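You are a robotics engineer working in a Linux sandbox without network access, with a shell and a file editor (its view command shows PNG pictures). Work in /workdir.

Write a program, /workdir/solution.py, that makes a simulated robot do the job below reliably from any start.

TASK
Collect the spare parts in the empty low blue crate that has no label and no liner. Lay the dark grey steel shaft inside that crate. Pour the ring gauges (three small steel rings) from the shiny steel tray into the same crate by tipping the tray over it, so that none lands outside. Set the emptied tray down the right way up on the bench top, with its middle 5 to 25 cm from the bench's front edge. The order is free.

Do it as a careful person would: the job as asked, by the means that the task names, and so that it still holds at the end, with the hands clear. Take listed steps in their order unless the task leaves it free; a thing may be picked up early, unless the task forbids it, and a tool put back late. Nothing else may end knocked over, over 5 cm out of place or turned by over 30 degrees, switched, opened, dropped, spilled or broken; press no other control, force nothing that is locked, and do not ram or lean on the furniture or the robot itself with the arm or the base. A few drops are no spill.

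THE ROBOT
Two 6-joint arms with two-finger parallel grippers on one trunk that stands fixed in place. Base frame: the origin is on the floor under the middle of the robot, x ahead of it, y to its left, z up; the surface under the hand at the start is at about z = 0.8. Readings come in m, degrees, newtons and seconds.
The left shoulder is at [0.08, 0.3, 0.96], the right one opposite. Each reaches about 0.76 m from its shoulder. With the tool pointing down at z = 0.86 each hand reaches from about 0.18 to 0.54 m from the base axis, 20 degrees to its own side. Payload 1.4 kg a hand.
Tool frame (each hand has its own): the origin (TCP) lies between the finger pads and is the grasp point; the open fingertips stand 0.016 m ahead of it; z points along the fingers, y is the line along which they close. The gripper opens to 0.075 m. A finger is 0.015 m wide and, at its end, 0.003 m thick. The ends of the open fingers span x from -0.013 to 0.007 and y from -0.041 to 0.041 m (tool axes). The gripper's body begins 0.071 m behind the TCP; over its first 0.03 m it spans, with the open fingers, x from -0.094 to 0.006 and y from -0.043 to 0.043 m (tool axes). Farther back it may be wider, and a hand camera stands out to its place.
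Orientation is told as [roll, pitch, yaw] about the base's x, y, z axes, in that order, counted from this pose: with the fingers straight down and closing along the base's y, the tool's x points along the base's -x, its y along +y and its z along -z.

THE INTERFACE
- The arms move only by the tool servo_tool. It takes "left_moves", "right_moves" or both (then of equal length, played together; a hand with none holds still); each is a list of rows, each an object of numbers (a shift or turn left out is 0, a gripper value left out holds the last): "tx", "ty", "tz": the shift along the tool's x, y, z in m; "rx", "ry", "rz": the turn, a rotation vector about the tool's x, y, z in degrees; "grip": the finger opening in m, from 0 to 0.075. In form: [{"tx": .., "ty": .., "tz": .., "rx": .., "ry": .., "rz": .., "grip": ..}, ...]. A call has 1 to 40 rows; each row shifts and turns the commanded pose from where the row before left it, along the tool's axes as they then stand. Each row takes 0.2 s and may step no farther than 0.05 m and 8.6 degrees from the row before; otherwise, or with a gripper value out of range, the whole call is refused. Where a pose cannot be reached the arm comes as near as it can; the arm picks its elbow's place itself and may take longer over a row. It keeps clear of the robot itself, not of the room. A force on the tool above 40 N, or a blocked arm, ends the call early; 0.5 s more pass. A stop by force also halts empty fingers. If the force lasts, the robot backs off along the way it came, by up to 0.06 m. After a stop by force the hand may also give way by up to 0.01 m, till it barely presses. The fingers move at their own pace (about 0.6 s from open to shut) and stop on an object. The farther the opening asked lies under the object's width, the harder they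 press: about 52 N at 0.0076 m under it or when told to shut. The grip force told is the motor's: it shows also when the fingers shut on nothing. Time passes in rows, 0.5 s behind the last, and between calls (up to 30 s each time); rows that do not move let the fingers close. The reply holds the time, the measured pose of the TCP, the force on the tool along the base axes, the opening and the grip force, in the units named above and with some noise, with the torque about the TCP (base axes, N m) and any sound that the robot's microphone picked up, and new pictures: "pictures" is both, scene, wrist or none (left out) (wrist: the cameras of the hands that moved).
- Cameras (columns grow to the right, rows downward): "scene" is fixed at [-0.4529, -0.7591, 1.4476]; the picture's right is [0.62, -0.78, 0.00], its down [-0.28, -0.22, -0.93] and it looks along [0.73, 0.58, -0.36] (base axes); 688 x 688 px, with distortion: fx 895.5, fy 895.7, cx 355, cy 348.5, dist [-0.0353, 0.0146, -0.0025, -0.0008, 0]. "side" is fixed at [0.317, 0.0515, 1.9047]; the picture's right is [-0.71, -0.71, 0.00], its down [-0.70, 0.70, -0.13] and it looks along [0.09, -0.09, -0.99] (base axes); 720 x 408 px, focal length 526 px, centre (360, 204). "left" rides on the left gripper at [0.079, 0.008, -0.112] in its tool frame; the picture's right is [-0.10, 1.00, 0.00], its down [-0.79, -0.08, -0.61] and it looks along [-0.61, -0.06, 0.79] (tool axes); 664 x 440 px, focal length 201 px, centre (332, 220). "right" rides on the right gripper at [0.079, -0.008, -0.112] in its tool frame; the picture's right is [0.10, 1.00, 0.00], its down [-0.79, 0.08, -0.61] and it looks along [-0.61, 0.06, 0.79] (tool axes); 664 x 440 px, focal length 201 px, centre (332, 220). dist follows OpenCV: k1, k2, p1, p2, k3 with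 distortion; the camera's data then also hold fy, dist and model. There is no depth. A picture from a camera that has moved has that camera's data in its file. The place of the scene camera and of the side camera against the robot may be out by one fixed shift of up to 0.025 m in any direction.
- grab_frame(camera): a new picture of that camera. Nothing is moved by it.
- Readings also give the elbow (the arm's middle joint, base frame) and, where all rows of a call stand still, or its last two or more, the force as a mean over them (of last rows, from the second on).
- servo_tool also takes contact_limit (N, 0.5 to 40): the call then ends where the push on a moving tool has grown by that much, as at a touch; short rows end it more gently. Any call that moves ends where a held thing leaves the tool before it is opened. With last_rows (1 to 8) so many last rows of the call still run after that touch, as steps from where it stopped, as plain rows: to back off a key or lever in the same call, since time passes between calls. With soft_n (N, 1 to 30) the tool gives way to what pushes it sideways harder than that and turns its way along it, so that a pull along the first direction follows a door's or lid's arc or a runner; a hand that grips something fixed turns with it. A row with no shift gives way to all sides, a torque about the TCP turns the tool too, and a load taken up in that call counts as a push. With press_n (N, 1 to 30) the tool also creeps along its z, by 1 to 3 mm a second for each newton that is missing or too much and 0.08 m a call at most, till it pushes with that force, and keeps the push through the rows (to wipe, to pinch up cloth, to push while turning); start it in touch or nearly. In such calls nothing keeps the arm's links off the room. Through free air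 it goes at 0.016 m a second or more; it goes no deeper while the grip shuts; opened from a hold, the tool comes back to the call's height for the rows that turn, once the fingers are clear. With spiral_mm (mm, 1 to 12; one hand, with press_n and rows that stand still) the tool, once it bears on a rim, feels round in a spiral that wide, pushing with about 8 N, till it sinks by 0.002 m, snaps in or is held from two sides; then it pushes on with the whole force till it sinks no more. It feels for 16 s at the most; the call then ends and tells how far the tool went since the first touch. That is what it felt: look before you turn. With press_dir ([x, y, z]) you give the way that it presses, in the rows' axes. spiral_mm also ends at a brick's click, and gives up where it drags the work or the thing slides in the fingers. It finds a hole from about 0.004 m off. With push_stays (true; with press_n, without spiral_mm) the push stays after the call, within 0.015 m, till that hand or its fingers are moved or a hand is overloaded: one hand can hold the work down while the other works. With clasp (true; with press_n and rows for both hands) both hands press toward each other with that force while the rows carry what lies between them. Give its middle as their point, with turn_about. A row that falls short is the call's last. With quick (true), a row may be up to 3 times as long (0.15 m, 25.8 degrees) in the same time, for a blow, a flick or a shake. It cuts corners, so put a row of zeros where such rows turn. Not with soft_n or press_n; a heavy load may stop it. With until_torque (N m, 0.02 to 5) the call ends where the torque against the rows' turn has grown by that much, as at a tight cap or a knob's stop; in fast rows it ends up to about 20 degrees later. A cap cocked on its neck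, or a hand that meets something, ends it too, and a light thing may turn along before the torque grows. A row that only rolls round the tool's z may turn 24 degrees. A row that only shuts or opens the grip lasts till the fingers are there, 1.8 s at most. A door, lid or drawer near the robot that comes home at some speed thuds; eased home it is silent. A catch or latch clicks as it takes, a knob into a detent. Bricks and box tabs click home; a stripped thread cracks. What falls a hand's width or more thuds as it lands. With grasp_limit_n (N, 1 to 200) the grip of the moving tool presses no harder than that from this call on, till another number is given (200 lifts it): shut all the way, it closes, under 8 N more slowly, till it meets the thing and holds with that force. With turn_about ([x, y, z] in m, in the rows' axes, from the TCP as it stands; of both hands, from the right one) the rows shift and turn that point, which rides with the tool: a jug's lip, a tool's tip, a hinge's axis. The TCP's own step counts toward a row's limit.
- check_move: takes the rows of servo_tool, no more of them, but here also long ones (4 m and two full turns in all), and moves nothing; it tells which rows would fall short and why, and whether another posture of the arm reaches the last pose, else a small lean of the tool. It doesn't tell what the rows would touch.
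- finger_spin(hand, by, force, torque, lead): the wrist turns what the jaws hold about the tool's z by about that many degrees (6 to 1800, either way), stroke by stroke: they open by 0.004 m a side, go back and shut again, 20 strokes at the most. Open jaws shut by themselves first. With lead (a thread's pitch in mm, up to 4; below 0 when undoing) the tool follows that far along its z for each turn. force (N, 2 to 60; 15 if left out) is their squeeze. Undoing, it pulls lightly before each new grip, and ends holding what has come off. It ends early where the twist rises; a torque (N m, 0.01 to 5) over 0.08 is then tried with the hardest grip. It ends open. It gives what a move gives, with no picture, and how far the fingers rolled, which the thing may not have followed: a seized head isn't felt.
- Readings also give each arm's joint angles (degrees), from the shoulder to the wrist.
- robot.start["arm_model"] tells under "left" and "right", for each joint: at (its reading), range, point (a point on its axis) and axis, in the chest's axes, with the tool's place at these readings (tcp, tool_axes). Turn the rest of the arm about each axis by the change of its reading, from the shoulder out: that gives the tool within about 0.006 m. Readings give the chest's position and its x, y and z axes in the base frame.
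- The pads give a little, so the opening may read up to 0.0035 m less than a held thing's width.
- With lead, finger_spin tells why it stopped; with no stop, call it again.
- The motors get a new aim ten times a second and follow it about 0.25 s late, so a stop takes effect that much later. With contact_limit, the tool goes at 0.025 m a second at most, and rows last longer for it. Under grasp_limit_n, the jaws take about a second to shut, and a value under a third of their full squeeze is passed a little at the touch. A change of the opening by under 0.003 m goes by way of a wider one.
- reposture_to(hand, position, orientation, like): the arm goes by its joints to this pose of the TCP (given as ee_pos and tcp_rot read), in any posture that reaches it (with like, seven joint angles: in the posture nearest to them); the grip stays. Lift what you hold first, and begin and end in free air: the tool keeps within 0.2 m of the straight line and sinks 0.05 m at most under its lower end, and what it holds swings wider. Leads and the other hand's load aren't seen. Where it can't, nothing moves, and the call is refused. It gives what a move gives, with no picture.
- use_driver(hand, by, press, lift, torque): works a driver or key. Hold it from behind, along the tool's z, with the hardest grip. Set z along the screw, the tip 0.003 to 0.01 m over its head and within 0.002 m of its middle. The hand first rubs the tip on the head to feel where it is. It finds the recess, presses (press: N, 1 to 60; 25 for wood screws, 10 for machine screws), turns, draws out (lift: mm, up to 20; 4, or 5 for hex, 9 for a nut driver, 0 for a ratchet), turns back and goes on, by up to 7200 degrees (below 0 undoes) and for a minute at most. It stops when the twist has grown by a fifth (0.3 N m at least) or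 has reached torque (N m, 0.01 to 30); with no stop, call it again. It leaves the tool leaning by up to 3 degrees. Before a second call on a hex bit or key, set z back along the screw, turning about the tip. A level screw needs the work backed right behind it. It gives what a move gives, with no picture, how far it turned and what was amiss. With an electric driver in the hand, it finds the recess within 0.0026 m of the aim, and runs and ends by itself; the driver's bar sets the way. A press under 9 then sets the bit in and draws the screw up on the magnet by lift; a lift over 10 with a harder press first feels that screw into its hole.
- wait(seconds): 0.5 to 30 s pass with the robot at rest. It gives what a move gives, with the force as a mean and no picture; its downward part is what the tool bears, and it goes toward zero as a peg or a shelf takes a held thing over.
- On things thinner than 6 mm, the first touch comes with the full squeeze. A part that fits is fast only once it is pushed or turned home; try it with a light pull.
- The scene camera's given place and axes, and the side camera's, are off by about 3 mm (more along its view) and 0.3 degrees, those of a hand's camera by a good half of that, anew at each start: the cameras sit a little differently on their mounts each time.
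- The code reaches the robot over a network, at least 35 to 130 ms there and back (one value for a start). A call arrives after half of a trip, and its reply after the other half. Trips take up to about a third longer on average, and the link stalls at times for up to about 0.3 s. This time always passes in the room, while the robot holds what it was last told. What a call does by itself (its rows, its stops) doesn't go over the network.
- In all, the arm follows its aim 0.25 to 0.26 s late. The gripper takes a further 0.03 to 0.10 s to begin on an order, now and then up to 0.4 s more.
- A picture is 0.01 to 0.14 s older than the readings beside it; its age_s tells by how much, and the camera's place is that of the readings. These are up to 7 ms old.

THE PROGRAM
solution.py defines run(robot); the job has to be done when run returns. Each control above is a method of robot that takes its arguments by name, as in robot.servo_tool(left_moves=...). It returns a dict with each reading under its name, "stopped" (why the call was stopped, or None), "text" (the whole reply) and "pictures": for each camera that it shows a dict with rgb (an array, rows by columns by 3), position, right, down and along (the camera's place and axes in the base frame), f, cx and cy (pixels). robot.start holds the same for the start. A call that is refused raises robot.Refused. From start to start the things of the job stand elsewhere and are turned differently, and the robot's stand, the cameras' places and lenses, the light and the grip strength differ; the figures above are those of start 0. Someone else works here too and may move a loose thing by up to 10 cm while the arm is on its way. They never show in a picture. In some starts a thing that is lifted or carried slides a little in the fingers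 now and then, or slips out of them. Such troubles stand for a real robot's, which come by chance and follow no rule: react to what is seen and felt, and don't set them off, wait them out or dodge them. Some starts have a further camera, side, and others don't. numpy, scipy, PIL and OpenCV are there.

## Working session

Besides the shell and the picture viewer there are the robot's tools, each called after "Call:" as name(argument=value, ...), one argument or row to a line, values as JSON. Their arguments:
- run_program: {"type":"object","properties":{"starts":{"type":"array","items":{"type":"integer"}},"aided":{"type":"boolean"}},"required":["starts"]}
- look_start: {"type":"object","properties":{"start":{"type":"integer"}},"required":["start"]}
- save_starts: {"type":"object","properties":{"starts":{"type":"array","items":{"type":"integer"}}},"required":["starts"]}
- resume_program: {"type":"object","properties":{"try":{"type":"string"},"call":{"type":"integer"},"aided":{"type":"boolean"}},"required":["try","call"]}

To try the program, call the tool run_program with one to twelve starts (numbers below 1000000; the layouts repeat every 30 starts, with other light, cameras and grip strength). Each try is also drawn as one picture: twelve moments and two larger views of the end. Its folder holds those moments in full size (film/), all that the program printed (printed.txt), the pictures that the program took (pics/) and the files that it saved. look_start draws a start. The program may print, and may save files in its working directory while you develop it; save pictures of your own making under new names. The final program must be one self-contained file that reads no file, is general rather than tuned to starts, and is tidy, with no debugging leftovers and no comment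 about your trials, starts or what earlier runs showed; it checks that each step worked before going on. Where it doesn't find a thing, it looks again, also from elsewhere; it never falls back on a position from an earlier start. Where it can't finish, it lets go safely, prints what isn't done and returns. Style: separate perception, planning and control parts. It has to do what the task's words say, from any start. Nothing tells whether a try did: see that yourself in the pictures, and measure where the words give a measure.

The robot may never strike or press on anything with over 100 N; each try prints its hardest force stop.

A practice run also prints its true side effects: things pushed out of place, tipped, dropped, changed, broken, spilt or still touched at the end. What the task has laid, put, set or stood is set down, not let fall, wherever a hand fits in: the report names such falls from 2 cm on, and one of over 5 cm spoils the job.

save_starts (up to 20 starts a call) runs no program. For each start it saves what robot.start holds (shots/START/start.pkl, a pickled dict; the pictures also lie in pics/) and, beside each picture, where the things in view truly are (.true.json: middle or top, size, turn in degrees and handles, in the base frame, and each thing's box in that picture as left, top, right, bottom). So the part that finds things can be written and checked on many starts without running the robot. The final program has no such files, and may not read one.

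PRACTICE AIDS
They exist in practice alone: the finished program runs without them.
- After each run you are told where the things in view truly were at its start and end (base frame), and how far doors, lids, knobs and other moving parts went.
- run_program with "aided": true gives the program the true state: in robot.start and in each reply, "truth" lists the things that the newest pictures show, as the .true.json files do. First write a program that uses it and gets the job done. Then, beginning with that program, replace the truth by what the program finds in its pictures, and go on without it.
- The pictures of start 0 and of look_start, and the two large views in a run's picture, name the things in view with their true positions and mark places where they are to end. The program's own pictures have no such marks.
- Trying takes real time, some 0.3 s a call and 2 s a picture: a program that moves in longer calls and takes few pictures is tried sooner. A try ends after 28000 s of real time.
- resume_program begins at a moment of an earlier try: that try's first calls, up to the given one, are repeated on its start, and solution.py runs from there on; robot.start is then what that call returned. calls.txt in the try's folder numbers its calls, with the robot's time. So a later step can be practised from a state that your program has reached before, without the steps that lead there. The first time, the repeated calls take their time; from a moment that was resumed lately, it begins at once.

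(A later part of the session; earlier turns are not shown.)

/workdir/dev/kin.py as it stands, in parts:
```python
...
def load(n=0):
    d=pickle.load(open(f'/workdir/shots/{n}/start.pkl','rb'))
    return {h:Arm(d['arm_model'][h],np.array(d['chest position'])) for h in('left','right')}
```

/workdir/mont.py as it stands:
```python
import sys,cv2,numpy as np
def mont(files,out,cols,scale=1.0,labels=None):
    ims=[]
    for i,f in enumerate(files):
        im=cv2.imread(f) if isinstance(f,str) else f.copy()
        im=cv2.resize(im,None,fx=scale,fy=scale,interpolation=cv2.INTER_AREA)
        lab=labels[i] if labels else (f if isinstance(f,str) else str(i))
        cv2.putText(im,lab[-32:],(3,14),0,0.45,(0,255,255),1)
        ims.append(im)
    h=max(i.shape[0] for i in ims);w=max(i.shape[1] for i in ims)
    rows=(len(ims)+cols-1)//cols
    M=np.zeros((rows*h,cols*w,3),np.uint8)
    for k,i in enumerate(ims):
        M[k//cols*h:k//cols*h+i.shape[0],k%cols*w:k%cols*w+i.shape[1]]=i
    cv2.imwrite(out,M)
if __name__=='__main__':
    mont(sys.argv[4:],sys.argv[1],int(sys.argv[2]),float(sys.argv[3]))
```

View /workdir/v/a.png

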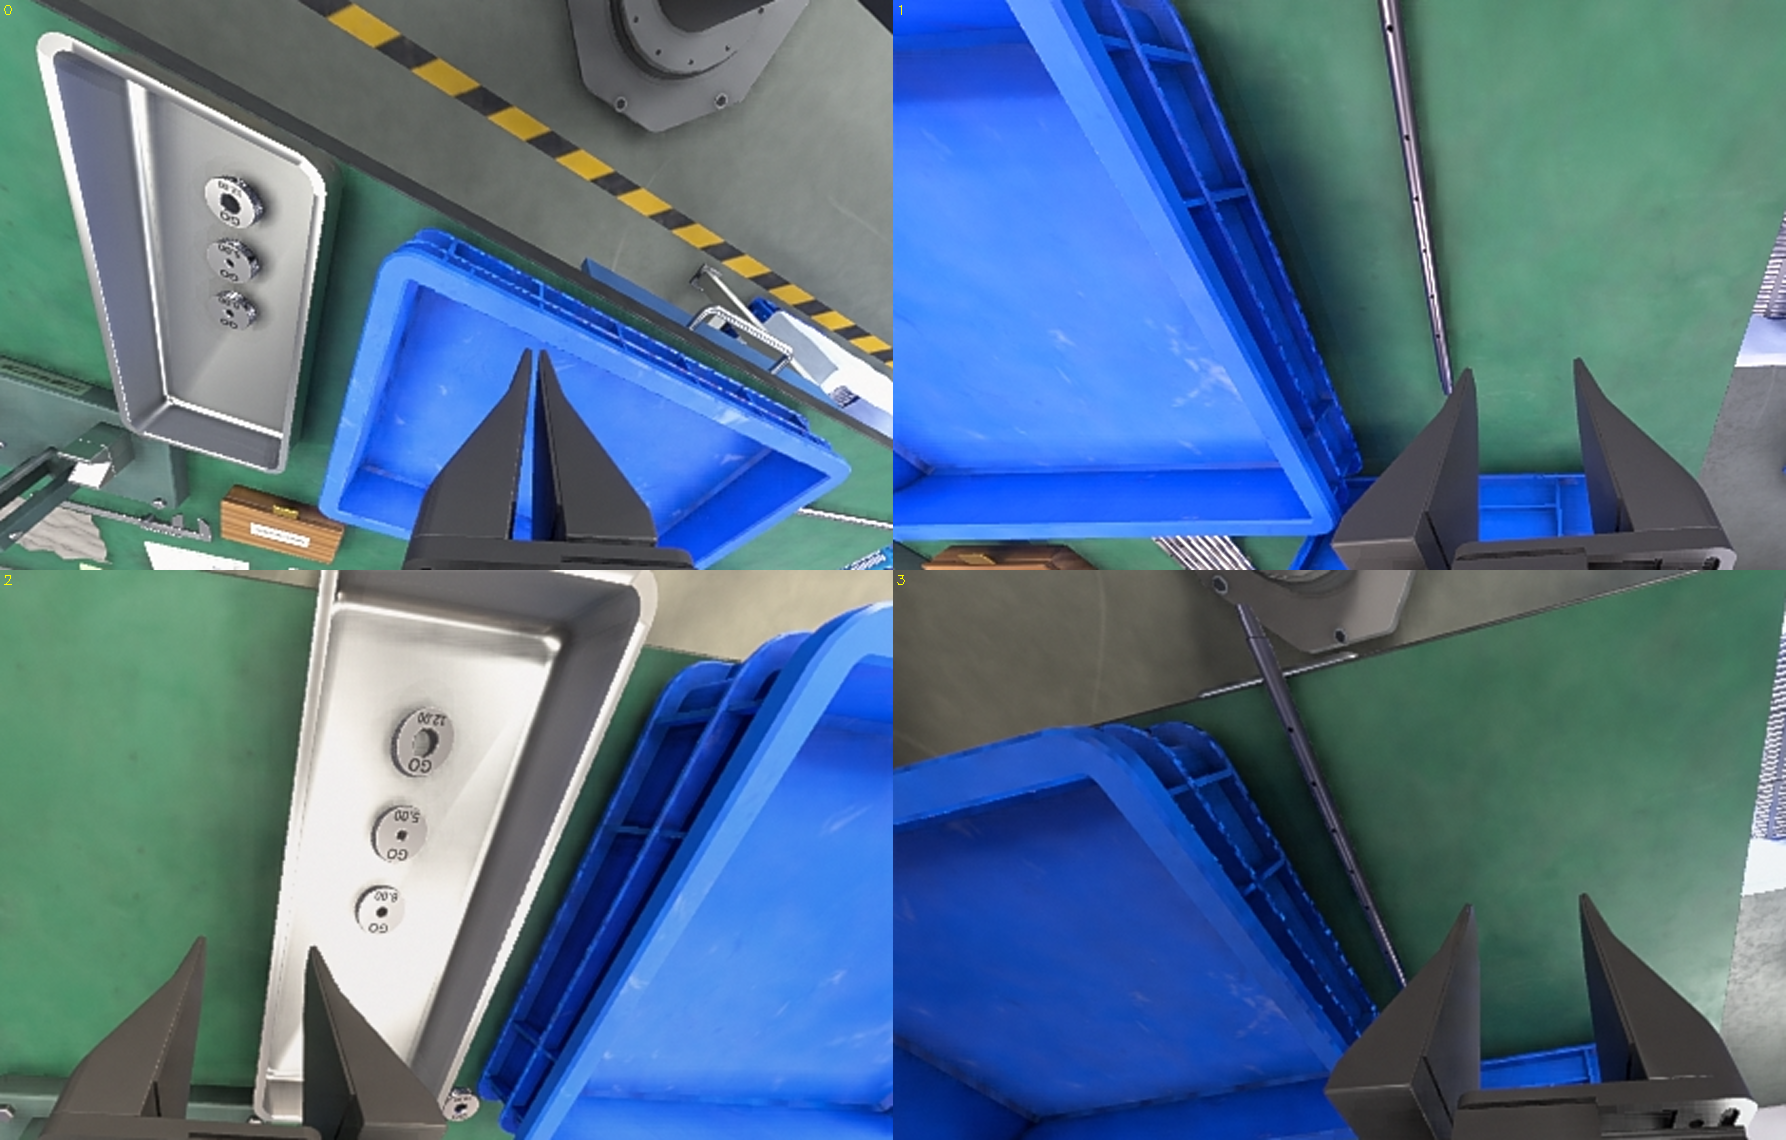

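```bash
mkdir -p /workdir/src; cd /workdir/src; cat > a_head.py <<'EOF'
"""Lay the dark shaft in the empty blue crate, pour the ring gauges after it and set the tray down.

The file has four parts: geometry and known sizes, perception (the hand cameras), planning (arm
kinematics, grasps and paths) and control (the hands, and the job's steps with their checks).
Lengths are in metres and angles in degrees; poses are in the robot's base frame.
"""
from dataclasses import dataclass, replace

import cv2
import numpy as np
from scipy.optimize import least_squares
from scipy.spatial.transform import Rotation

# ======================================================================================
# Geometry and known sizes
# ======================================================================================

X, Y, Z = np.eye(3)
DOWN = np.diag([-1.0, 1.0, -1.0])      # the tool's axes with the fingers straight down
SIDES = {"left": 1, "right": -1}

BENCH_Z = 0.8
CRATE_SIZE, CRATE_INNER = np.array([0.30, 0.41]), np.array([0.26, 0.37])
CRATE_RIM_Z, CRATE_FLOOR_Z = BENCH_Z + 0.075, BENCH_Z + 0.014
TRAY_SIZE, TRAY_HEIGHT = np.array([0.30, 0.13]), 0.045
SHAFT_LENGTH, SHAFT_RADIUS = 0.25, 0.005
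RING_RADIUS, RING_HEIGHT, RING_COUNT = 0.016, 0.010, 3
FINGER_TIP = 0.016                     # how far the fingertips stand ahead of the TCP


def turn(axis, degrees=None):
    """Rotation matrix about a unit axis, or from a rotation vector in degrees."""
    vector = np.asarray(axis, float) * (1.0 if degrees is None else degrees)
    return Rotation.from_rotvec(vector, degrees=True).as_matrix()


def turn_vector(matrix):
    return Rotation.from_matrix(matrix).as_rotvec(degrees=True)


def wrap(degrees, period=360.0):
    return (degrees + period / 2) % period - period / 2


def heading(degrees):
    return np.array([np.cos(np.radians(degrees)), np.sin(np.radians(degrees)), 0.0])


@dataclass(frozen=True)
class Pose:
    """A place p and the axes R (as columns) of a tool, a camera or a thing."""
    p: np.ndarray
    R: np.ndarray

    @staticmethod
    def flat(x, y, z, yaw):
        return Pose(np.array([x, y, z], float), turn(Z, yaw))

    def __matmul__(self, other):
        return Pose(self.p + self.R @ other.p, self.R @ other.R)

    def inverse(self):
        return Pose(-self.R.T @ self.p, self.R.T)

    def to_world(self, points):
        return np.asarray(points) @ self.R.T + self.p

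    def to_local(self, points):
        return (np.asarray(points) - self.p) @ self.R

    def shifted(self, shift):
        return Pose(self.p + shift, self.R)

    def blend(self, other, share):
        return Pose(self.p + share * (other.p - self.p),
                    turn(share * turn_vector(other.R @ self.R.T)) @ self.R)

    @property
    def yaw(self):
        return np.degrees(np.arctan2(self.R[1, 0], self.R[0, 0]))


def tool_pose(reply, side):
    """The pose of a hand's TCP as the motors read it."""
    angles = Rotation.from_euler("xyz", reply[side + "_tcp_rot"], degrees=True)
    return Pose(np.array(reply[side + "_ee_pos"], float), angles.as_matrix() @ DOWN)


def box_corners(xs, ys, zs):
    return np.array([[x, y, z] for x in xs for y in ys for z in zs], float)


def outline(size, corner, step=0.01):
    """Points along the straight parts of a rounded rectangle, and their outward normals."""
    points, normals = [], []
    for axis in (0, 1):
        half = size[1 - axis] / 2 - corner
        for sign in (1, -1):
            normal = sign * np.eye(3)[axis]
            for along in np.linspace(-half, half, int(2 * half / step) + 1):
                points.append(normal * size[axis] / 2 + along * np.eye(3)[1 - axis])
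                normals.append(normal)
    return np.array(points), np.array(normals)


EOF
cat > b_see.py <<'EOF'
# ======================================================================================
# Perception
# ======================================================================================

def ramp(value, low, high):
    return np.clip((value - low) / (high - low), 0, 1).astype(np.float32)


class View:
    """A hand camera's picture as colour maps.

    The hand truly lies a little off its reading; bias holds that as a rotation vector about
    the TCP and a shift.
    """

    def __init__(self, reply, side, bias=np.zeros(6)):
        picture = reply["pictures"][side]
        self.side, self.bias = side, np.array(bias, float)
        self.read = tool_pose(reply, side)
        axes = np.column_stack([picture[k] for k in ("right", "down", "along")])
        camera = Pose(np.array(picture["position"], float), Rotation.from_matrix(axes).as_matrix())
        self.mount = self.read.inverse() @ camera
        self.focal, self.centre = picture["f"], np.array([picture["cx"], picture["cy"]]) - 0.5
        self.rgb = picture["rgb"]
        red, green, blue = cv2.split(cv2.GaussianBlur(self.rgb.astype(np.float32), (0, 0), 0.7))
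        self.maps = {
            "blue": ramp((blue - np.maximum(red, 0.8 * green)) / (blue + 15), 0.10, 0.45),
            "green": ramp((green - np.maximum(red, 0.9 * blue)) / (green + 15), 0.06, 0.20),
            "white": np.minimum(np.minimum(red, green), blue) / 255,
            "shade": np.log(green + 15),
            "free": self._free_of_gripper(reply[side + "_opening"]),
        }

    def _free_of_gripper(self, opening):
        half = opening / 2
        parts = [box_corners((-0.094, 0.008), (-0.046, 0.046), (-0.071, -0.1)),
                 box_corners((-0.08, -0.01), (-0.035, 0.035), (-0.1, -0.16))]
        for sign in (1, -1):
            parts.append(np.vstack([
                box_corners((-0.013, 0.007), (sign * half, sign * (half + 0.003)), (FINGER_TIP,)),
                box_corners((-0.06, 0.008), (sign * half, sign * (half + 0.025)), (-0.06, -0.08))]))
        mask = np.ones(self.rgb.shape[:2], np.uint8)
        for part in parts:
            pixels = self._pixels(self.mount.to_local(part)).round().astype(np.int32)
            cv2.fillConvexPoly(mask, cv2.convexHull(pixels), 0)
        return cv2.erode(mask, np.ones((7, 7), np.uint8), borderValue=0).astype(np.float32)

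    def _pixels(self, local):
        depth = local[..., 2:]
        pixels = local[..., :2] / np.maximum(depth, 0.01) * self.focal + self.centre
        return np.where(depth > 0.01, pixels, -1000.0)

    def tool(self, bias=None):
        bias = self.bias if bias is None else bias
        return Pose(self.read.p + bias[3:], turn(bias[:3]) @ self.read.R)

    def camera(self, bias=None):
        return self.tool(bias) @ self.mount

    def project(self, points, bias=None):
        return self._pixels(self.camera(bias).to_local(points))

    def at_pixels(self, name, pixels):
        grid = np.ascontiguousarray(pixels, np.float32).reshape(len(pixels), -1, 2)
        return cv2.remap(self.maps[name], grid, None, cv2.INTER_LINEAR).reshape(pixels.shape[:-1])

    def sample(self, name, points):
        return self.at_pixels(name, self.project(points))


class Plan:
    """A top view grid over part of the bench; rows run along x and columns along y."""

    def __init__(self, low, high, step):
        self.step = step
        axes = [np.arange(low[k], high[k], step) for k in (0, 1)]
        self.xy = np.stack(np.meshgrid(*axes, indexing="ij"), -1)

    def draw(self, view, name, z):
        return view.sample(name, np.dstack([self.xy, np.full(self.xy.shape[:2], z)]))

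    def stencil(self, size, yaw, radius):
        """A turned rectangle of ones in the middle of a square that reaches out to the radius."""
        count = int(radius / self.step) + 1
        ticks = np.arange(-count, count + 1) * self.step
        local = np.stack(np.meshgrid(ticks, ticks, indexing="ij"), -1) @ turn(Z, yaw)[:2, :2]
        return ramp((np.asarray(size) / 2 - abs(local)).min(-1), -self.step / 2, self.step / 2)

    def peak(self, score):
        index = np.unravel_index(np.argmax(score), score.shape)
        return score[index], self.xy[index]


def mean_under(image, stencil):
    return cv2.filter2D(image, -1, stencil / stencil.sum(), borderType=cv2.BORDER_CONSTANT)


@dataclass
class Edges:
    """Model edges in a thing's frame, across which a colour map falls toward the normal."""
    points: np.ndarray
    normals: np.ndarray
    colour: str
    contrast: float


def crate_edges(eye):
    outer, normals = outline(CRATE_SIZE, 0.03)
    facing = ((eye - outer) * normals).sum(1) > 0
    rim = (CRATE_RIM_Z - BENCH_Z) * Z
    inner, outward = outline(CRATE_INNER, 0.015)
    behind = ((eye - inner) * outward).sum(1) < 0
    return [Edges(outer + np.where(facing[:, None], 0.004 * Z, rim), normals, "blue", 0.4),
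            Edges(outer[facing] + rim, normals[facing], "shade", 0.2),
            Edges(inner[behind] + rim, -outward[behind], "shade", 0.2)]


def tray_edges(eye):
    outer, normals = outline(TRAY_SIZE, 0.015, 0.007)
    return [Edges(outer + TRAY_HEIGHT * Z, normals, "white", 0.2)]


def match_edges(view, pose, edges, reach):
    """Find each model edge point in the picture, within reach pixels across the edge."""
    points = pose.to_world(edges.points)
    pixels = view.project(points)
    tangent = view.project(points + 0.002 * np.cross(edges.normals @ pose.R.T, pose.R[:, 2])) - pixels
    tangent /= np.linalg.norm(tangent, axis=1, keepdims=True) + 1e-9
    across = tangent[:, ::-1] * [1, -1]
    outward = view.project(points + 0.002 * edges.normals @ pose.R.T) - pixels
    across *= np.sign((across * outward).sum(1, keepdims=True))
    offsets = np.arange(-reach - 1.5, reach + 1.6, 0.5)
    line = pixels[:, None] + offsets[:, None] * across[:, None]
    profile = np.mean([view.at_pixels(edges.colour, line + k * tangent[:, None]) for k in (-1.5, 0, 1.5)], 0)
    free = view.at_pixels("free", line) > 0.99
    fall = (profile[:, :-6] - profile[:, 6:]) * free[:, :-6] * free[:, 6:] / edges.contrast
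    offsets = offsets[3:-3]
    best = np.argmax(np.tanh(fall / 2) * (1 - 0.4 * (offsets / reach) ** 2), axis=1)
    strength = np.clip(fall[np.arange(len(best)), best], 0, 1)
    seen = free[:, free.shape[1] // 2]
    return edges.points[seen], (pixels + offsets[best, None] * across)[seen], across[seen], strength[seen]


def fit_things(views, things, bias_spread, reaches=(24, 14, 8, 4, 3)):
    """Fit things that stand on the bench, and the hands' biases, to the edges in the views.

    things is a list of (edge model, guessed pose, spread of x, y and yaw). The views get their
    new biases. Returns each thing's pose and the share of its visible edges that agree with it.
    """
    guess = np.concatenate([[*pose.p[:2], pose.yaw] for _, pose, _ in things] + [v.bias for v in views])
    spread = np.concatenate([s for _, _, s in things] + [bias_spread] * len(views))

    def unpack(state):
        values = guess + state * spread
        poses = [Pose.flat(x, y, BENCH_Z, yaw) for x, y, yaw in values[:3 * len(things)].reshape(-1, 3)]
        return poses, values[3 * len(things):].reshape(-1, 6)

    def misses(state):
        poses, biases = unpack(state)
        return np.concatenate([((views[v].project(poses[t].to_world(points), biases[v]) - found) * across).sum(1)
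                               for t, v, points, found, across, _ in matches])

    state = np.zeros(len(guess))
    poses, biases = unpack(state)
    for reach in reaches:
        matches = [(t, v, *match_edges(view, poses[t], edges, reach))
                   for t, (model, _, _) in enumerate(things) for v, view in enumerate(views)
                   for edges in model(poses[t].to_local(view.camera().p)) if len(edges.points)]
        strength = np.concatenate([m[-1] for m in matches])
        for scale in (reach, reach / 2, reach / 4):
            miss = misses(state)
            slopes = np.column_stack([(misses(state + 1e-3 * unit) - miss) / 1e-3 for unit in np.eye(len(state))])
            weight = strength ** 2 / (1 + (miss / scale) ** 2) ** 2 / 9
            state = state - np.linalg.solve(slopes.T * weight @ slopes + np.eye(len(state)),
                                            slopes.T @ (weight * miss) + state)
        poses, biases = unpack(state)
        for view, bias in zip(views, biases):
            view.bias = bias
    agree = (abs(misses(state)) < 2) & (strength > 0.4)
    owner = np.concatenate([np.full(len(m[-1]), m[0]) for m in matches])
    return [(pose, agree[owner == t].sum() / max((owner == t).sum(), 40)) for t, pose in enumerate(poses)]


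def guess_crate(views):
    """Rough pose of the best blue patch of the crate's size within the hands' reach."""
    plan = Plan((0.05, -0.7), (0.95, 0.7), 0.01)
    blue = np.zeros(plan.xy.shape[:2], np.float32)
    for view in views:
        levels = (BENCH_Z, CRATE_RIM_Z)
        known = np.min([plan.draw(view, "free", z) for z in levels], 0)
        blue += known * (2 * np.min([plan.draw(view, "blue", z) for z in levels], 0) - 1)
    blue = np.clip(blue, -1, 1)
    reachable = (abs(plan.xy[..., 1]) < 0.35) & (plan.xy[..., 0] < 0.7)
    best = []
    for yaw in range(-90, 90, 6):
        inside = plan.stencil(CRATE_SIZE, yaw, 0.33)
        band = plan.stencil(CRATE_SIZE + 0.1, yaw, 0.33) - inside
        score, place = plan.peak((mean_under(blue, inside) - mean_under(blue, band)) * reachable)
        best.append((score, *place, yaw))
    _, x, y, yaw = max(best)
    return Pose.flat(x, y, BENCH_Z, yaw)


def guess_tray(view):
    """Rough pose of the best bright rim of the tray's size round bare steel."""
    plan = Plan((0.1, -0.85), (0.85, 0.35), 0.005)
    z = BENCH_Z + TRAY_HEIGHT
    free = plan.draw(view, "free", z)
    white = plan.draw(view, "white", z) * free
    coloured = np.maximum(plan.draw(view, "green", z), plan.draw(view, "blue", z))
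    evidence = (1 - 2 * coloured) * free
    best = []
    for yaw in range(-90, 90, 3):
        inside, rim, band = (plan.stencil(TRAY_SIZE + grow, yaw, 0.2) for grow in (-0.02, 0.005, 0.045))
        score = (mean_under(white, rim - inside) + 0.5 * mean_under(evidence, inside)
                 - 0.5 * mean_under(evidence, band - rim))
        score, place = plan.peak(score)
        best.append((score, *place, yaw))
    _, x, y, yaw = max(best)
    return Pose.flat(x, y, BENCH_Z, yaw)


EOF
cd ../dev; cat > pv.py <<'EOF'
import sys,pickle,glob,time,json
sys.path.insert(0,'/workdir')
from mont import mont
import os
for f in sorted(glob.glob('/workdir/src/[a-d]_*.py')): exec(compile(open(f).read(),f,'exec'))
np.set_printoptions(precision=3,suppress=True,linewidth=170)
def tr(r,name):
    T=r['truth']; T=T['things'] if isinstance(T,dict) else T
    t=[t for t in T if name in t['name'] and 'centre' in t]
    return t[0] if t else None
def tpose(t): return Pose.flat(*t['centre'][:2],BENCH_Z,t['yaw'])
def overlay(view,items,s=1.0,mask=True):
    im=np.ascontiguousarray(view.rgb[...,::-1]).copy()
    if mask: im[view.maps['free']<.5]=im[view.maps['free']<.5]//2+np.uint8([60,0,60])
    im=cv2.resize(im,None,fx=s,fy=s,interpolation=cv2.INTER_CUBIC)
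    for it in items:
        if callable(it[0]):
            model,pose=it; P=np.vstack([pose.to_world(e.points) for e in model(pose.to_local(view.camera().p))]); col=(0,0,255)
        else: P,col=it
        for u in (view.project(P)+.5)*s-.5:
            if abs(u).max()<5000: cv2.circle(im,tuple((u*8).astype(int)),8,col,-1,cv2.LINE_AA,3)
    return im
EOF
cat > s1.py <<'EOF'
from pv import *
ims=[]
for f in sorted(glob.glob('/workdir/runs/006*/log.pkl')):
    st,log=pickle.load(open(f,'rb')); r=log[0][2]
    t0=time.process_time()
    V=[View(r,'left'),View(r,'right')]
    g=guess_crate(V)
    (c,q),=fit_things(V,[(crate_edges,g,[.1,.1,20])],[4,4,4,.004,.004,.004])
    t1=time.process_time()
    gt=guess_tray(V[1])
    (c2,q2),(t,qt)=fit_things(V[1:],[(crate_edges,c,[.001,.001,.1]),(tray_edges,gt,[.1,.1,20])],[1,1,1,.002,.002,.002],(8,4,3))
    C,T=tpose(tr(st,'empty low')),tpose(tr(st,'wash tray'))
    print(f[-18:-8],'guess',(g.p-C.p)[:2],round(g.yaw),'fit',((c.p-C.p)[:2]*1e3).round(),round(c.yaw,1),round(q,2),'tray',((gt.p-T.p)[:2]*1e3).round(),((t.p-T.p)[:2]*1e3).round(),round(t.yaw,1),round(qt,2),round(t1-t0,2),round(time.process_time()-t1,2))
    for tag,_,r in [('S',0,st)]+log[:3]:
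        s=''
        for side in SIDES:
            v=View(r,side,V[side=='right'].bias*[1,1,1,0,0,0])
            res=fit_things([v],[(crate_edges,C,[1e-5,1e-5,1e-3]),(tray_edges,T,[1e-5,1e-5,1e-3])],[4,4,4,.01,.01,.01],(24,24,14,8,4,3))
            s+=f'   {side} {v.bias[:3].round(1)} {(v.bias[3:]*1e3).round()} {res[0][1]:.2f} {res[1][1]:.2f}'
            if '32' in f and tag in 'AB' or '48' in f and tag=='C': ims.append(overlay(v,[(crate_edges,C),(tray_edges,T)],1.4))
        print('  ',tag,s)
mont(ims,'/workdir/v/a.png',2)
EOF
python3 s1.py
```

```text
06_start32 guess [-0.015  0.02 ] 6 fit [5. 2.] 1.7 0.71 tray [-215.   80.] [-217.   86.] -87.9 0.15 0.76 2.37
   S    left [-1.7  0.6  1.6] [-7.  4.  8.] 0.93 0.10   right [-2.2 -1.9 -1.3] [  9.   2. -12.] 0.53 0.91
   A    left [-1.4  0.4  1.3] [ 1. -1.  7.] 0.89 0.59   right [-0.5 -1.3 -1.4] [  8.   4. -13.] 0.56 0.65
   B    left [-0.9  1.7  2.3] [-1. -6.  3.] 0.93 0.97   right [-6.9  1.2  0.4] [ 1. 25. 20.] 0.87 0.86
   C    left [-1.5  1.9  1.9] [-2.  3. 13.] 0.93 0.47   right [-0.3  1.3  2.2] [ 9. -8. -0.] 0.79 0.92
06_start33 guess [-0.005 -0.03 ] -6 fit [-0.  1.] 0.1 0.93 tray [-85.   5.] [-83.   6.] -0.2 0.6 0.67 2.52
   S    left [ 4.   1.7 -5.7] [-1.  3. 12.] 0.88 0.10   right [ 0.1  1.1 -2.6] [ 6. -9.  5.] 0.74 0.96
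   A    left [ 4.   1.  -5.9] [0. 1. 8.] 0.99 0.88   right [ 0.3  0.7 -2.1] [ 6. -9.  5.] 0.88 1.00
   B    left [ 4.2 -0.3 -5. ] [ 5. -3.  6.] 0.92 0.77   right [ 0.3  0.3 -2. ] [ 3. -4. -4.] 0.92 0.76
   C    left [ 3.9  2.4 -5.9] [ 3.  0. 11.] 0.94 0.75   right [-0.3 -3.8 -3.5] [ -1.   7. -10.] 0.63 0.80
06_start36 guess [-0.015 -0.01 ] 0 fit [-1.  2.] 0.1 0.94 tray [-90.   5.] [-88.   5.] 0.1 0.62 0.65 2.26
   S    left [ 2.7 -1.8 -3.6] [-1. -2.  0.] 0.79 0.00   right [ 2.6  0.2 -0.1] [ 6. -8.  3.] 0.63 0.95
   A    left [ 1.8 -3.9 -2. ] [ 2. -1.  6.] 1.00 0.78   right [ 2.6 -0.3  0.3] [ 5. -7.  3.] 0.88 0.98
   B    left [-0.5 -3.8 -1.7] [  2. -16.   3.] 0.93 0.77   right [2.4 0.6 0.4] [ 1. -3. -4.] 0.91 0.74
   C    left [ 1.9 -3.7 -2.1] [ 3. -3.  6.] 0.89 0.62   right [ 2.5 -4.7 -1.2] [ -1.   6. -11.] 0.60 0.85
06_start39 guess [-0.005  0.   ] 0 fit [-2.  1.] -0.4 0.94 tray [ -5. -10.] [-10.  -5.] -0.1 0.9 0.75 2.24
   S    left [-0.2  2.4  5.1] [ 1. -4.  7.] 0.67 0.00   right [ 1.2 -1.5  1.8] [ 2. -6. -8.] 0.61 0.88
   A    left [-1.2  1.1  2.9] [4. 2. 3.] 0.97 0.45   right [ 0.6 -1.6  1.4] [ 1. -2. -6.] 0.85 0.56
   B    left [0.2 1.  3.4] [-0. -2.  3.] 0.93 0.82   right [ 0.4 -1.5  2. ] [ 2.  2. -2.] 0.98 0.93
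   C    left [-0.3  2.6  4.2] [-3.  1. 11.] 0.77 0.00   right [ 1.3 -4.2  2.5] [ -0.  -2. -11.] 0.66 0.95
06_start44 guess [ 0.065 -0.11 ] -90 fit [  55. -103.] -92.5 0.38 tray [-200.  325.] [-202.  324.] -84.4 0.15 0.61 2.11
   S    left [ 3.7  2.8 -1.4] [-4. -7.  2.] 0.62 0.00   right [-0.3  1.9  1.3] [-3. -6. -5.] 0.57 0.88
   A    left [ 3.5  1.4 -5.1] [-6. -3.  6.] 0.73 0.65   right [-1.4  0.7  3.1] [ 6. -5. -4.] 0.80 0.72
   B    left [ 0.1  0.7 -5.9] [2. 9. 8.] 0.75 0.49   right [-2.3 -0.9  2. ] [ 4. -3. -2.] 0.94 0.86
   C    left [ 3.7  2.8 -3.5] [-7. -5.  6.] 0.80 0.00   right [-2.3  3.7  0.4] [-3. 10. 11.] 0.54 0.84
06_start48 guess [ 0.025 -0.01 ] 0 fit [1. 0.] 0.3 0.92 tray [-55.   0.] [-165.    3.] 1.1 0.55 0.61 2.13
   S    left [ 5.   2.5 -3.4] [ 1. -3.  7.] 0.80 0.00   right [0.7 2.4 0.5] [ 10.   4. -11.] 0.58 0.96
   A    left [ 2.9  0.3 -4.5] [-8. -3. -9.] 0.86 0.67   right [1.2 0.4 1.4] [ -5.   3. -16.] 0.77 0.85
   B    left [ 4.7  1.9 -3.9] [ 4.  4. -2.] 0.84 0.70   right [-1.3  2.7  0.9] [ 0. -7. -5.] 0.98 0.87
   C    left [ 2.4  4.2 -4.9] [ 4. -4.  0.] 0.76 0.33   right [0.8 2.  0.2] [ 10.  12. -12.] 0.61 0.99
```

View /workdir/v/a.png

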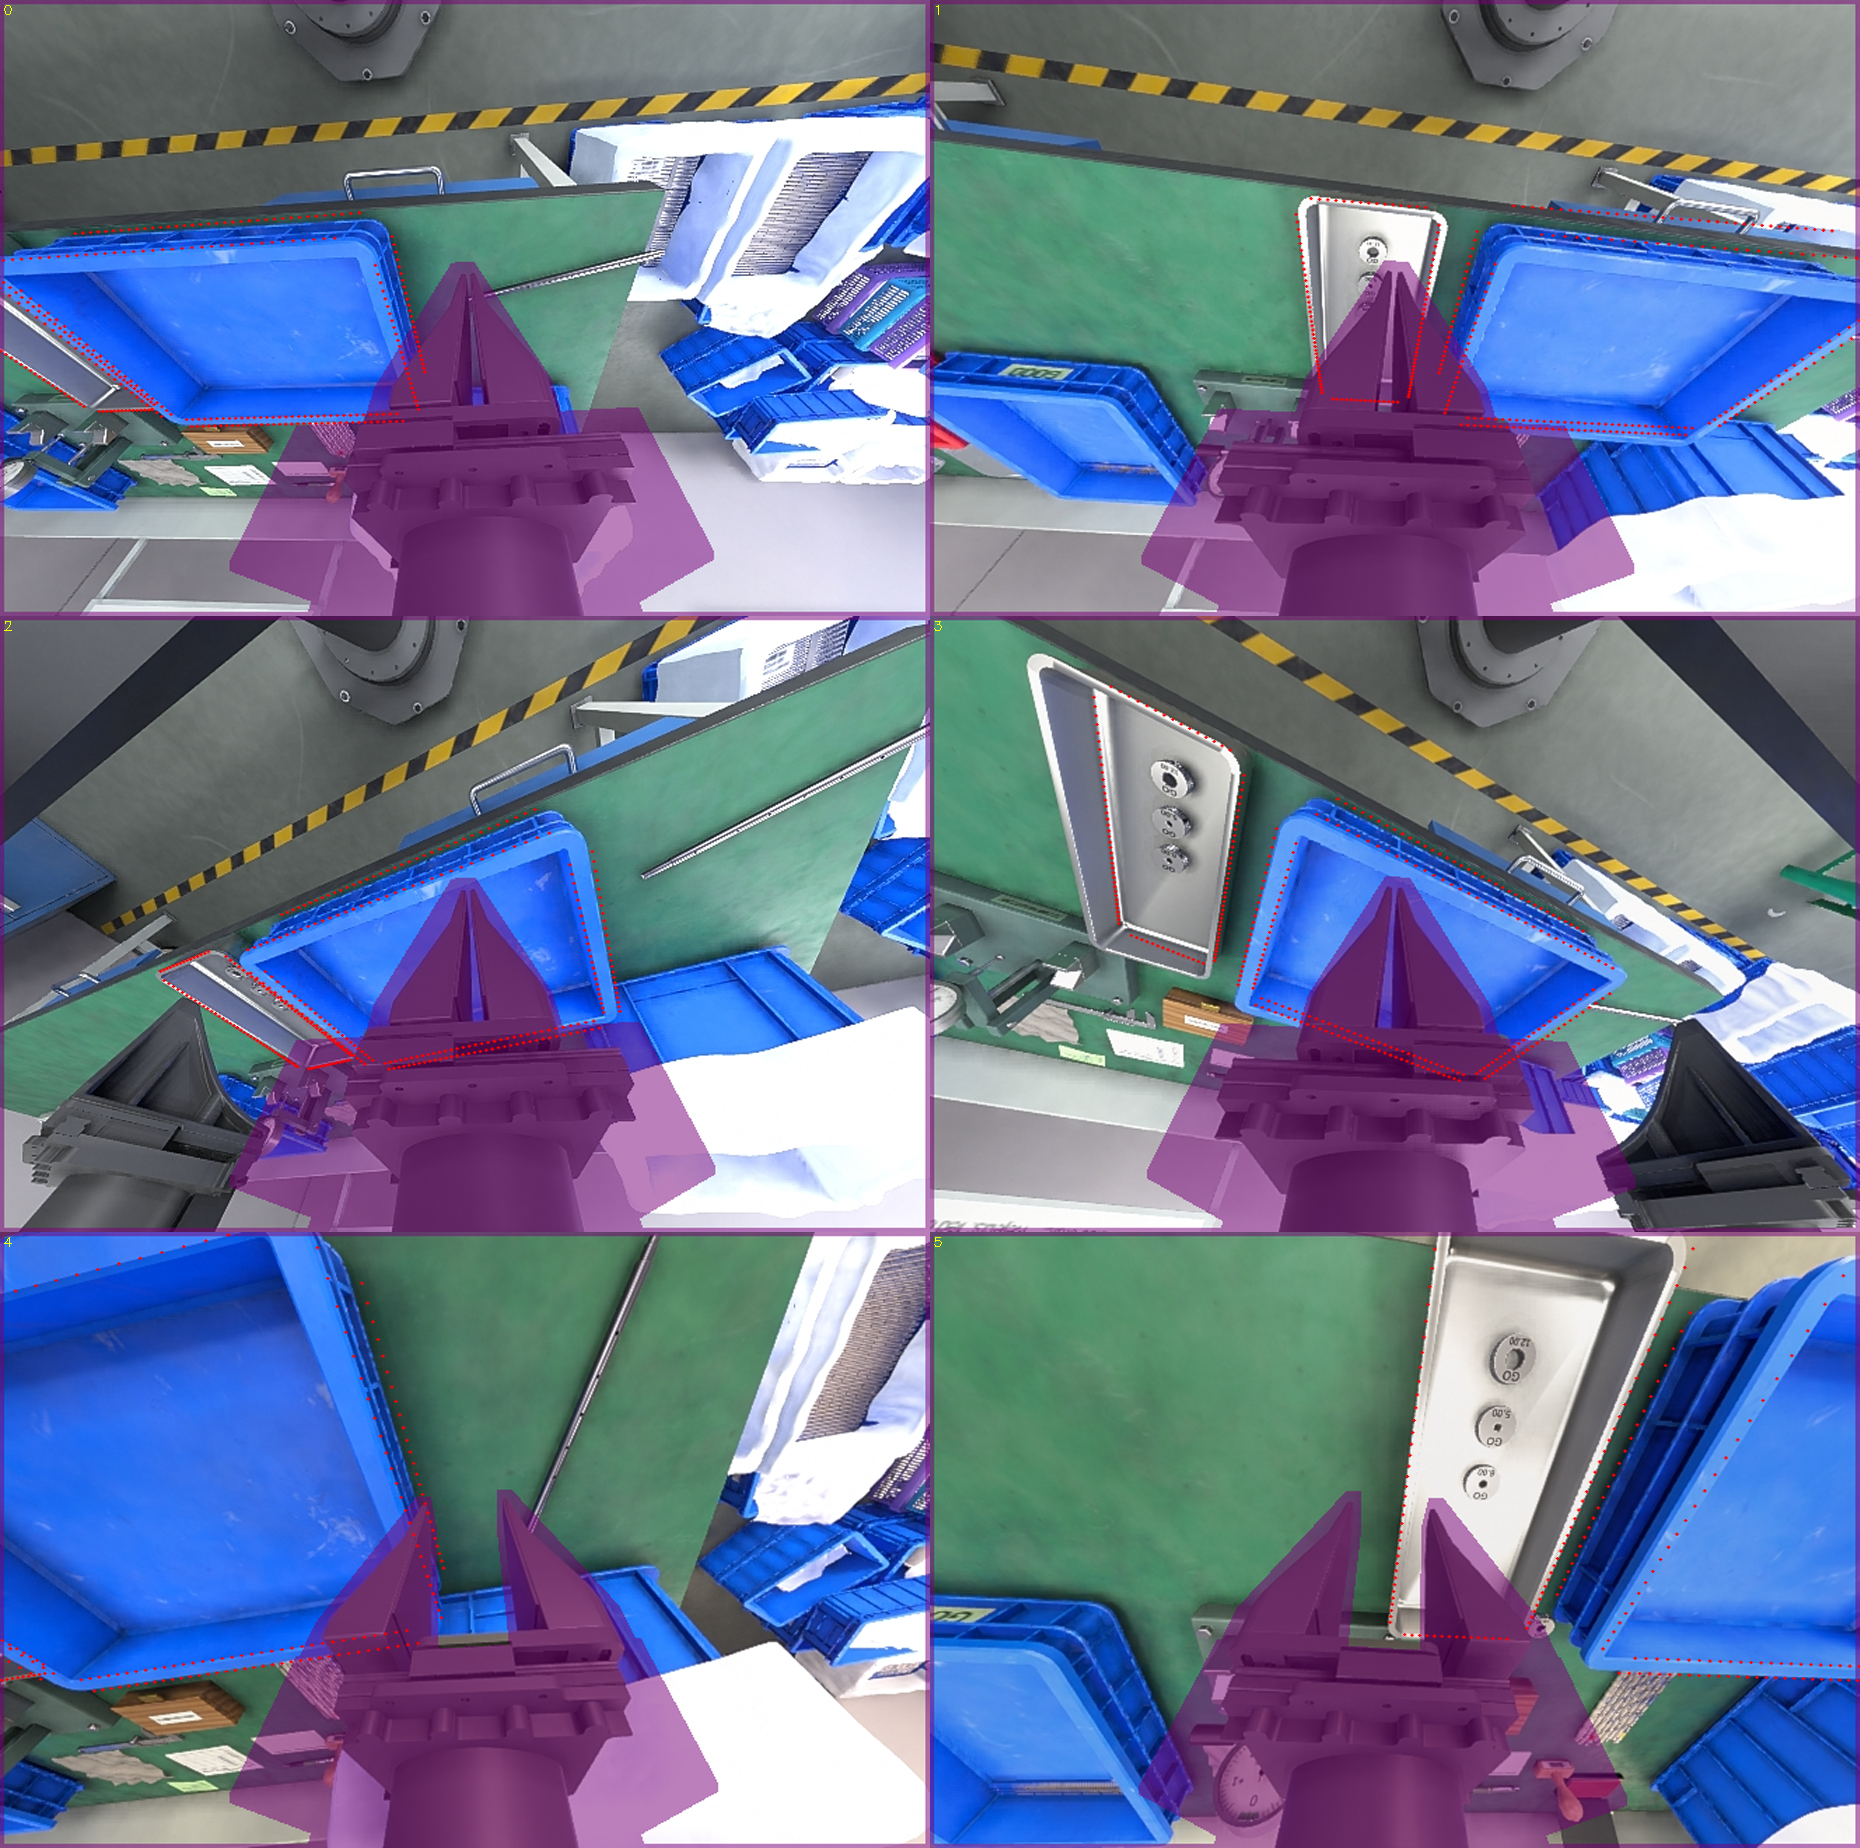

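```bash
cd /workdir/dev; cat > s2.py <<'EOF'
from pv import *
from scipy.sparse import lil_matrix
D0=np.array([.30,.41,.075, .285,.395,.002, .26,.37, .30,.13,.045,0,0])
def models(D,eye_c):
    o,n=outline(np.array([.30,.41]),0.035); 
    def sc(o,n,size,base,z): 
        return o+n*((np.r_[size,0]-np.r_[base,0])/2)+z*Z
    rim=sc(o,n,D[:2],[.30,.41],D[2]); foot=sc(o,n,D[3:5],[.30,.41],D[5])
    d=((eye_c-o)*n).sum(1); fa=d>0.06; be=d<0
    i,m=outline(np.array([.26,.37]),0.015); b=((eye_c-i)*m).sum(1)<0
    inn=sc(i,m,D[6:8],[.26,.37],D[2])
    t,tn=outline(np.array([.30,.13]),0.02,.007)
    return [Edges(rim[be],n[be],'blue',.4),Edges(foot[fa],n[fa],'blue',.4),Edges(rim[fa],n[fa],'shade',.2),Edges(inn[b],-m[b],'shade',.2),Edges(sc(t,tn,D[8:10],[.3,.13],D[10])+[D[11],D[12],0],tn,'white',.2)]
VS=[]
for f in sorted(glob.glob('/workdir/runs/006*/log.pkl')):
    st,log=pickle.load(open(f,'rb'))
    C,T=tpose(tr(st,'empty low')),tpose(tr(st,'wash tray'))
    for side in SIDES:
        b=np.zeros(6)
        for tag,_,r in log[:3]+[('S',0,st)]:
            v=View(r,side,b)
            fit_things([v],[(crate_edges,C,[1e-5,1e-5,1e-3])],[4,4,4,.003,.003,.003] if tag=='A' else [1.5,1.5,1.5,.003,.003,.003],(30,24,14,8,4) if tag=='A' else (10,6,4))
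            if tag=='A': b=v.bias*[1,1,1,0,0,0]
            VS.append((f[-10:-8]+tag+side[0],v,C,T))
D=D0.copy()
for reach in (7,6,5,4,3,3):
    M=[]
    for k,(nm,v,C,T) in enumerate(VS):
        eye=C.to_local(v.camera().p); mm=[]
        for j,e in enumerate(models(D,eye)):
            if not len(e.points): mm.append(None);continue
            P,fo,ac,s=match_edges(v,T if j==4 else C,e,reach)
            idx=np.array([np.argmin(abs(e.points-p).sum(1)) for p in P],int)
            mm.append((idx,fo,ac,s))
        M.append((eye,mm))
    def res(k,D,b):
        nm,v,C,T=VS[k];eye,mm=M[k];out=[]
        for j,e in enumerate(models(D,eye)):
            if mm[j] is None: continue
            idx,fo,ac,s=mm[j]
            out.append(((v.project((T if j==4 else C).to_world(e.points[idx]),b)-fo)*ac).sum(1)*s)
        return np.concatenate(out)
    sD=np.array([.02,.02,.0005,.02,.02,.002,.02,.02,.02,.02,.005,.005,.005]); sb=np.array([4,4,4,.004,.004,.004])
    for it in range(2):
        n=len(D)+6*len(VS);Hh=np.zeros((n,n));g=np.zeros(n);rms=[]
        for k,(nm,v,C,T) in enumerate(VS):
            r=res(k,D,v.bias)
            J=np.column_stack([(res(k,D+1e-3*u*sD,v.bias)-r)/1e-3 for u in np.eye(len(D))]+[(res(k,D,v.bias+1e-3*u*sb)-r)/1e-3 for u in np.eye(6)])
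            w=1/(1+(r/(reach/4))**2)**2/2
            ix=np.r_[np.arange(len(D)),len(D)+6*k+np.arange(6)]
            Hh[np.ix_(ix,ix)]+=J.T*w@J; g[ix]+=J.T@(w*r); rms.append(np.median(abs(r)))
        x=np.concatenate([(D-D0)/sD]+[v.bias/sb for _,v,_,_ in VS])
        dx=-np.linalg.solve(Hh+np.eye(n),g+x)
        D=D+dx[:len(D)]*sD
        for k,(nm,v,C,T) in enumerate(VS): v.bias=v.bias+dx[len(D)+6*k:][:6]*sb
    print(reach,(D*1e3).round(1),np.mean(rms).round(2))
for k in range(0,len(VS),4):
    print(VS[k][0],' | '.join(f'{v.bias[:3].round(1)}{(v.bias[3:]*1e3).round().astype(int)}' for nm,v,_,_ in VS[k:k+4]))
ims=[]
for nm,v,C,T in VS:
    if nm in('32Br','48Cr','44Cl','39Ar'):
        ms=models(D,C.to_local(v.camera().p))
        ims.append(overlay(v,[((T if j==4 else C).to_world(e.points),(0,0,255)) for j,e in enumerate(ms) if len(e.points)],1.3,False)[:430])
mont(ims,'/workdir/v/a.png',2)
EOF
python3 s2.py
```

```text
7 [301.4 412.2  74.8 293.3 406.1   8.6 259.  371.4 305.5 136.7  46.4  -0.3  -0.3] 0.5
6 [301.8 412.5  74.7 294.4 407.1   9.7 259.  371.9 308.  139.8  45.5  -0.4  -0.1] 0.33
5 [302.  413.   74.7 294.7 406.5   9.3 259.  372.5 309.  140.6  45.   -0.2  -0.1] 0.26
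4 [302.  413.1  74.7 294.6 406.3   9.2 259.  372.4 309.2 140.7  45.   -0.2  -0. ] 0.18
3 [301.9 413.   74.7 294.2 405.6   8.7 258.9 372.2 309.4 140.8  45.   -0.   -0. ] 0.12
3 [301.9 413.   74.7 294.  405.3   8.5 258.9 372.3 309.4 140.8  45.    0.   -0. ] 0.12
32Al [-1.8  0.   1.6][ 1 -5  1] | [-1.2  0.7  1.7][-2 -2  1] | [-1.9  0.3  1.5][ 0 -3  2] | [-2.  -0.1  1.1][ 0 -2  1]
32Ar [-1.1  0.   1.1][ 3  0 -4] | [-1.5 -0.6  1.1][ 4  2 -4] | [-0.6 -0.4  0.7][-7  0 -4] | [-0.8  0.2  0.8][-5  0 -3]
33Al [ 3.6  0.3 -6. ][ 1 -1  2] | [ 3.6 -1.5 -5.2][1 0 2] | [ 3.8  0.3 -5.6][-2  0  3] | [ 3.2  0.1 -5.9][0 0 1]
33Ar [ 0.5 -0.1 -3. ][ 1 -2 -1] | [-0.4 -0.  -3. ][ 0 -1  0] | [-0.2 -0.2 -2.8][2 0 2] | [ 0.8 -0.3 -3. ][-10  -2   1]
36Al [ 1.3 -4.8 -2.2][ 1 -1  0] | [ 0.5 -4.6 -1.9][ 1 -2 -1] | [ 1.3 -3.7 -1.9][2 0 3] | [-0.2 -2.9 -1.4][0 0 1]
36Ar [ 2.6 -0.8 -0.5][ 0 -1  0] | [ 1.7  0.5 -0.6][-1  1  0] | [ 2.7 -1.2 -0.6][ 2 -1  0] | [ 2.9 -1.1 -0.6][-10  -2   1]
39Al [-1.1 -0.6  3. ][-1 -1 -2] | [-0.2  1.1  3.1][0 0 1] | [-1.8  0.3  2.5][ 2  0 -2] | [-1.6 -0.   3.3][ 1 -2 -3]
39Ar [-0.1 -1.2  1.8][ 2 -2  0] | [-0.1 -1.4  1.9][1 4 0] | [-0.3 -1.8  1.7][ 3  0 -1] | [-0.4 -1.4  1.7][ 3 -1  0]
44Al [ 2.2  1.9 -5.7][-1 -2  0] | [ 3.2  0.2 -5.3][ 0  2 -2] | [ 2.2  2.1 -5.9][ 0 -1 -1] | [ 2.   2.  -5.9][-1  1 -1]
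44Ar [-2.1  0.3  1.8][-6 -2  0] | [-2.7 -1.1  2. ][ 2 -2  0] | [-1.4  0.6  2.5][ 0 -1  0] | [-2.   0.5  1.9][-6 -1  1]
48Al [ 2.4  3.8 -4.5][-1 -1  1] | [ 4.3  2.  -4.2][ 3  7 -2] | [ 2.6  3.  -4.6][-1  0 -1] | [ 2.4  3.2 -4.7][ 1  0 -2]
48Ar [0.6 3.2 1. ][-1  1 -2] | [-1.8  2.8  0.8][-1 -7 -1] | [1.3 3.5 1.3][1 3 3] | [0.1 3.4 0.8][-1  2  1]
```

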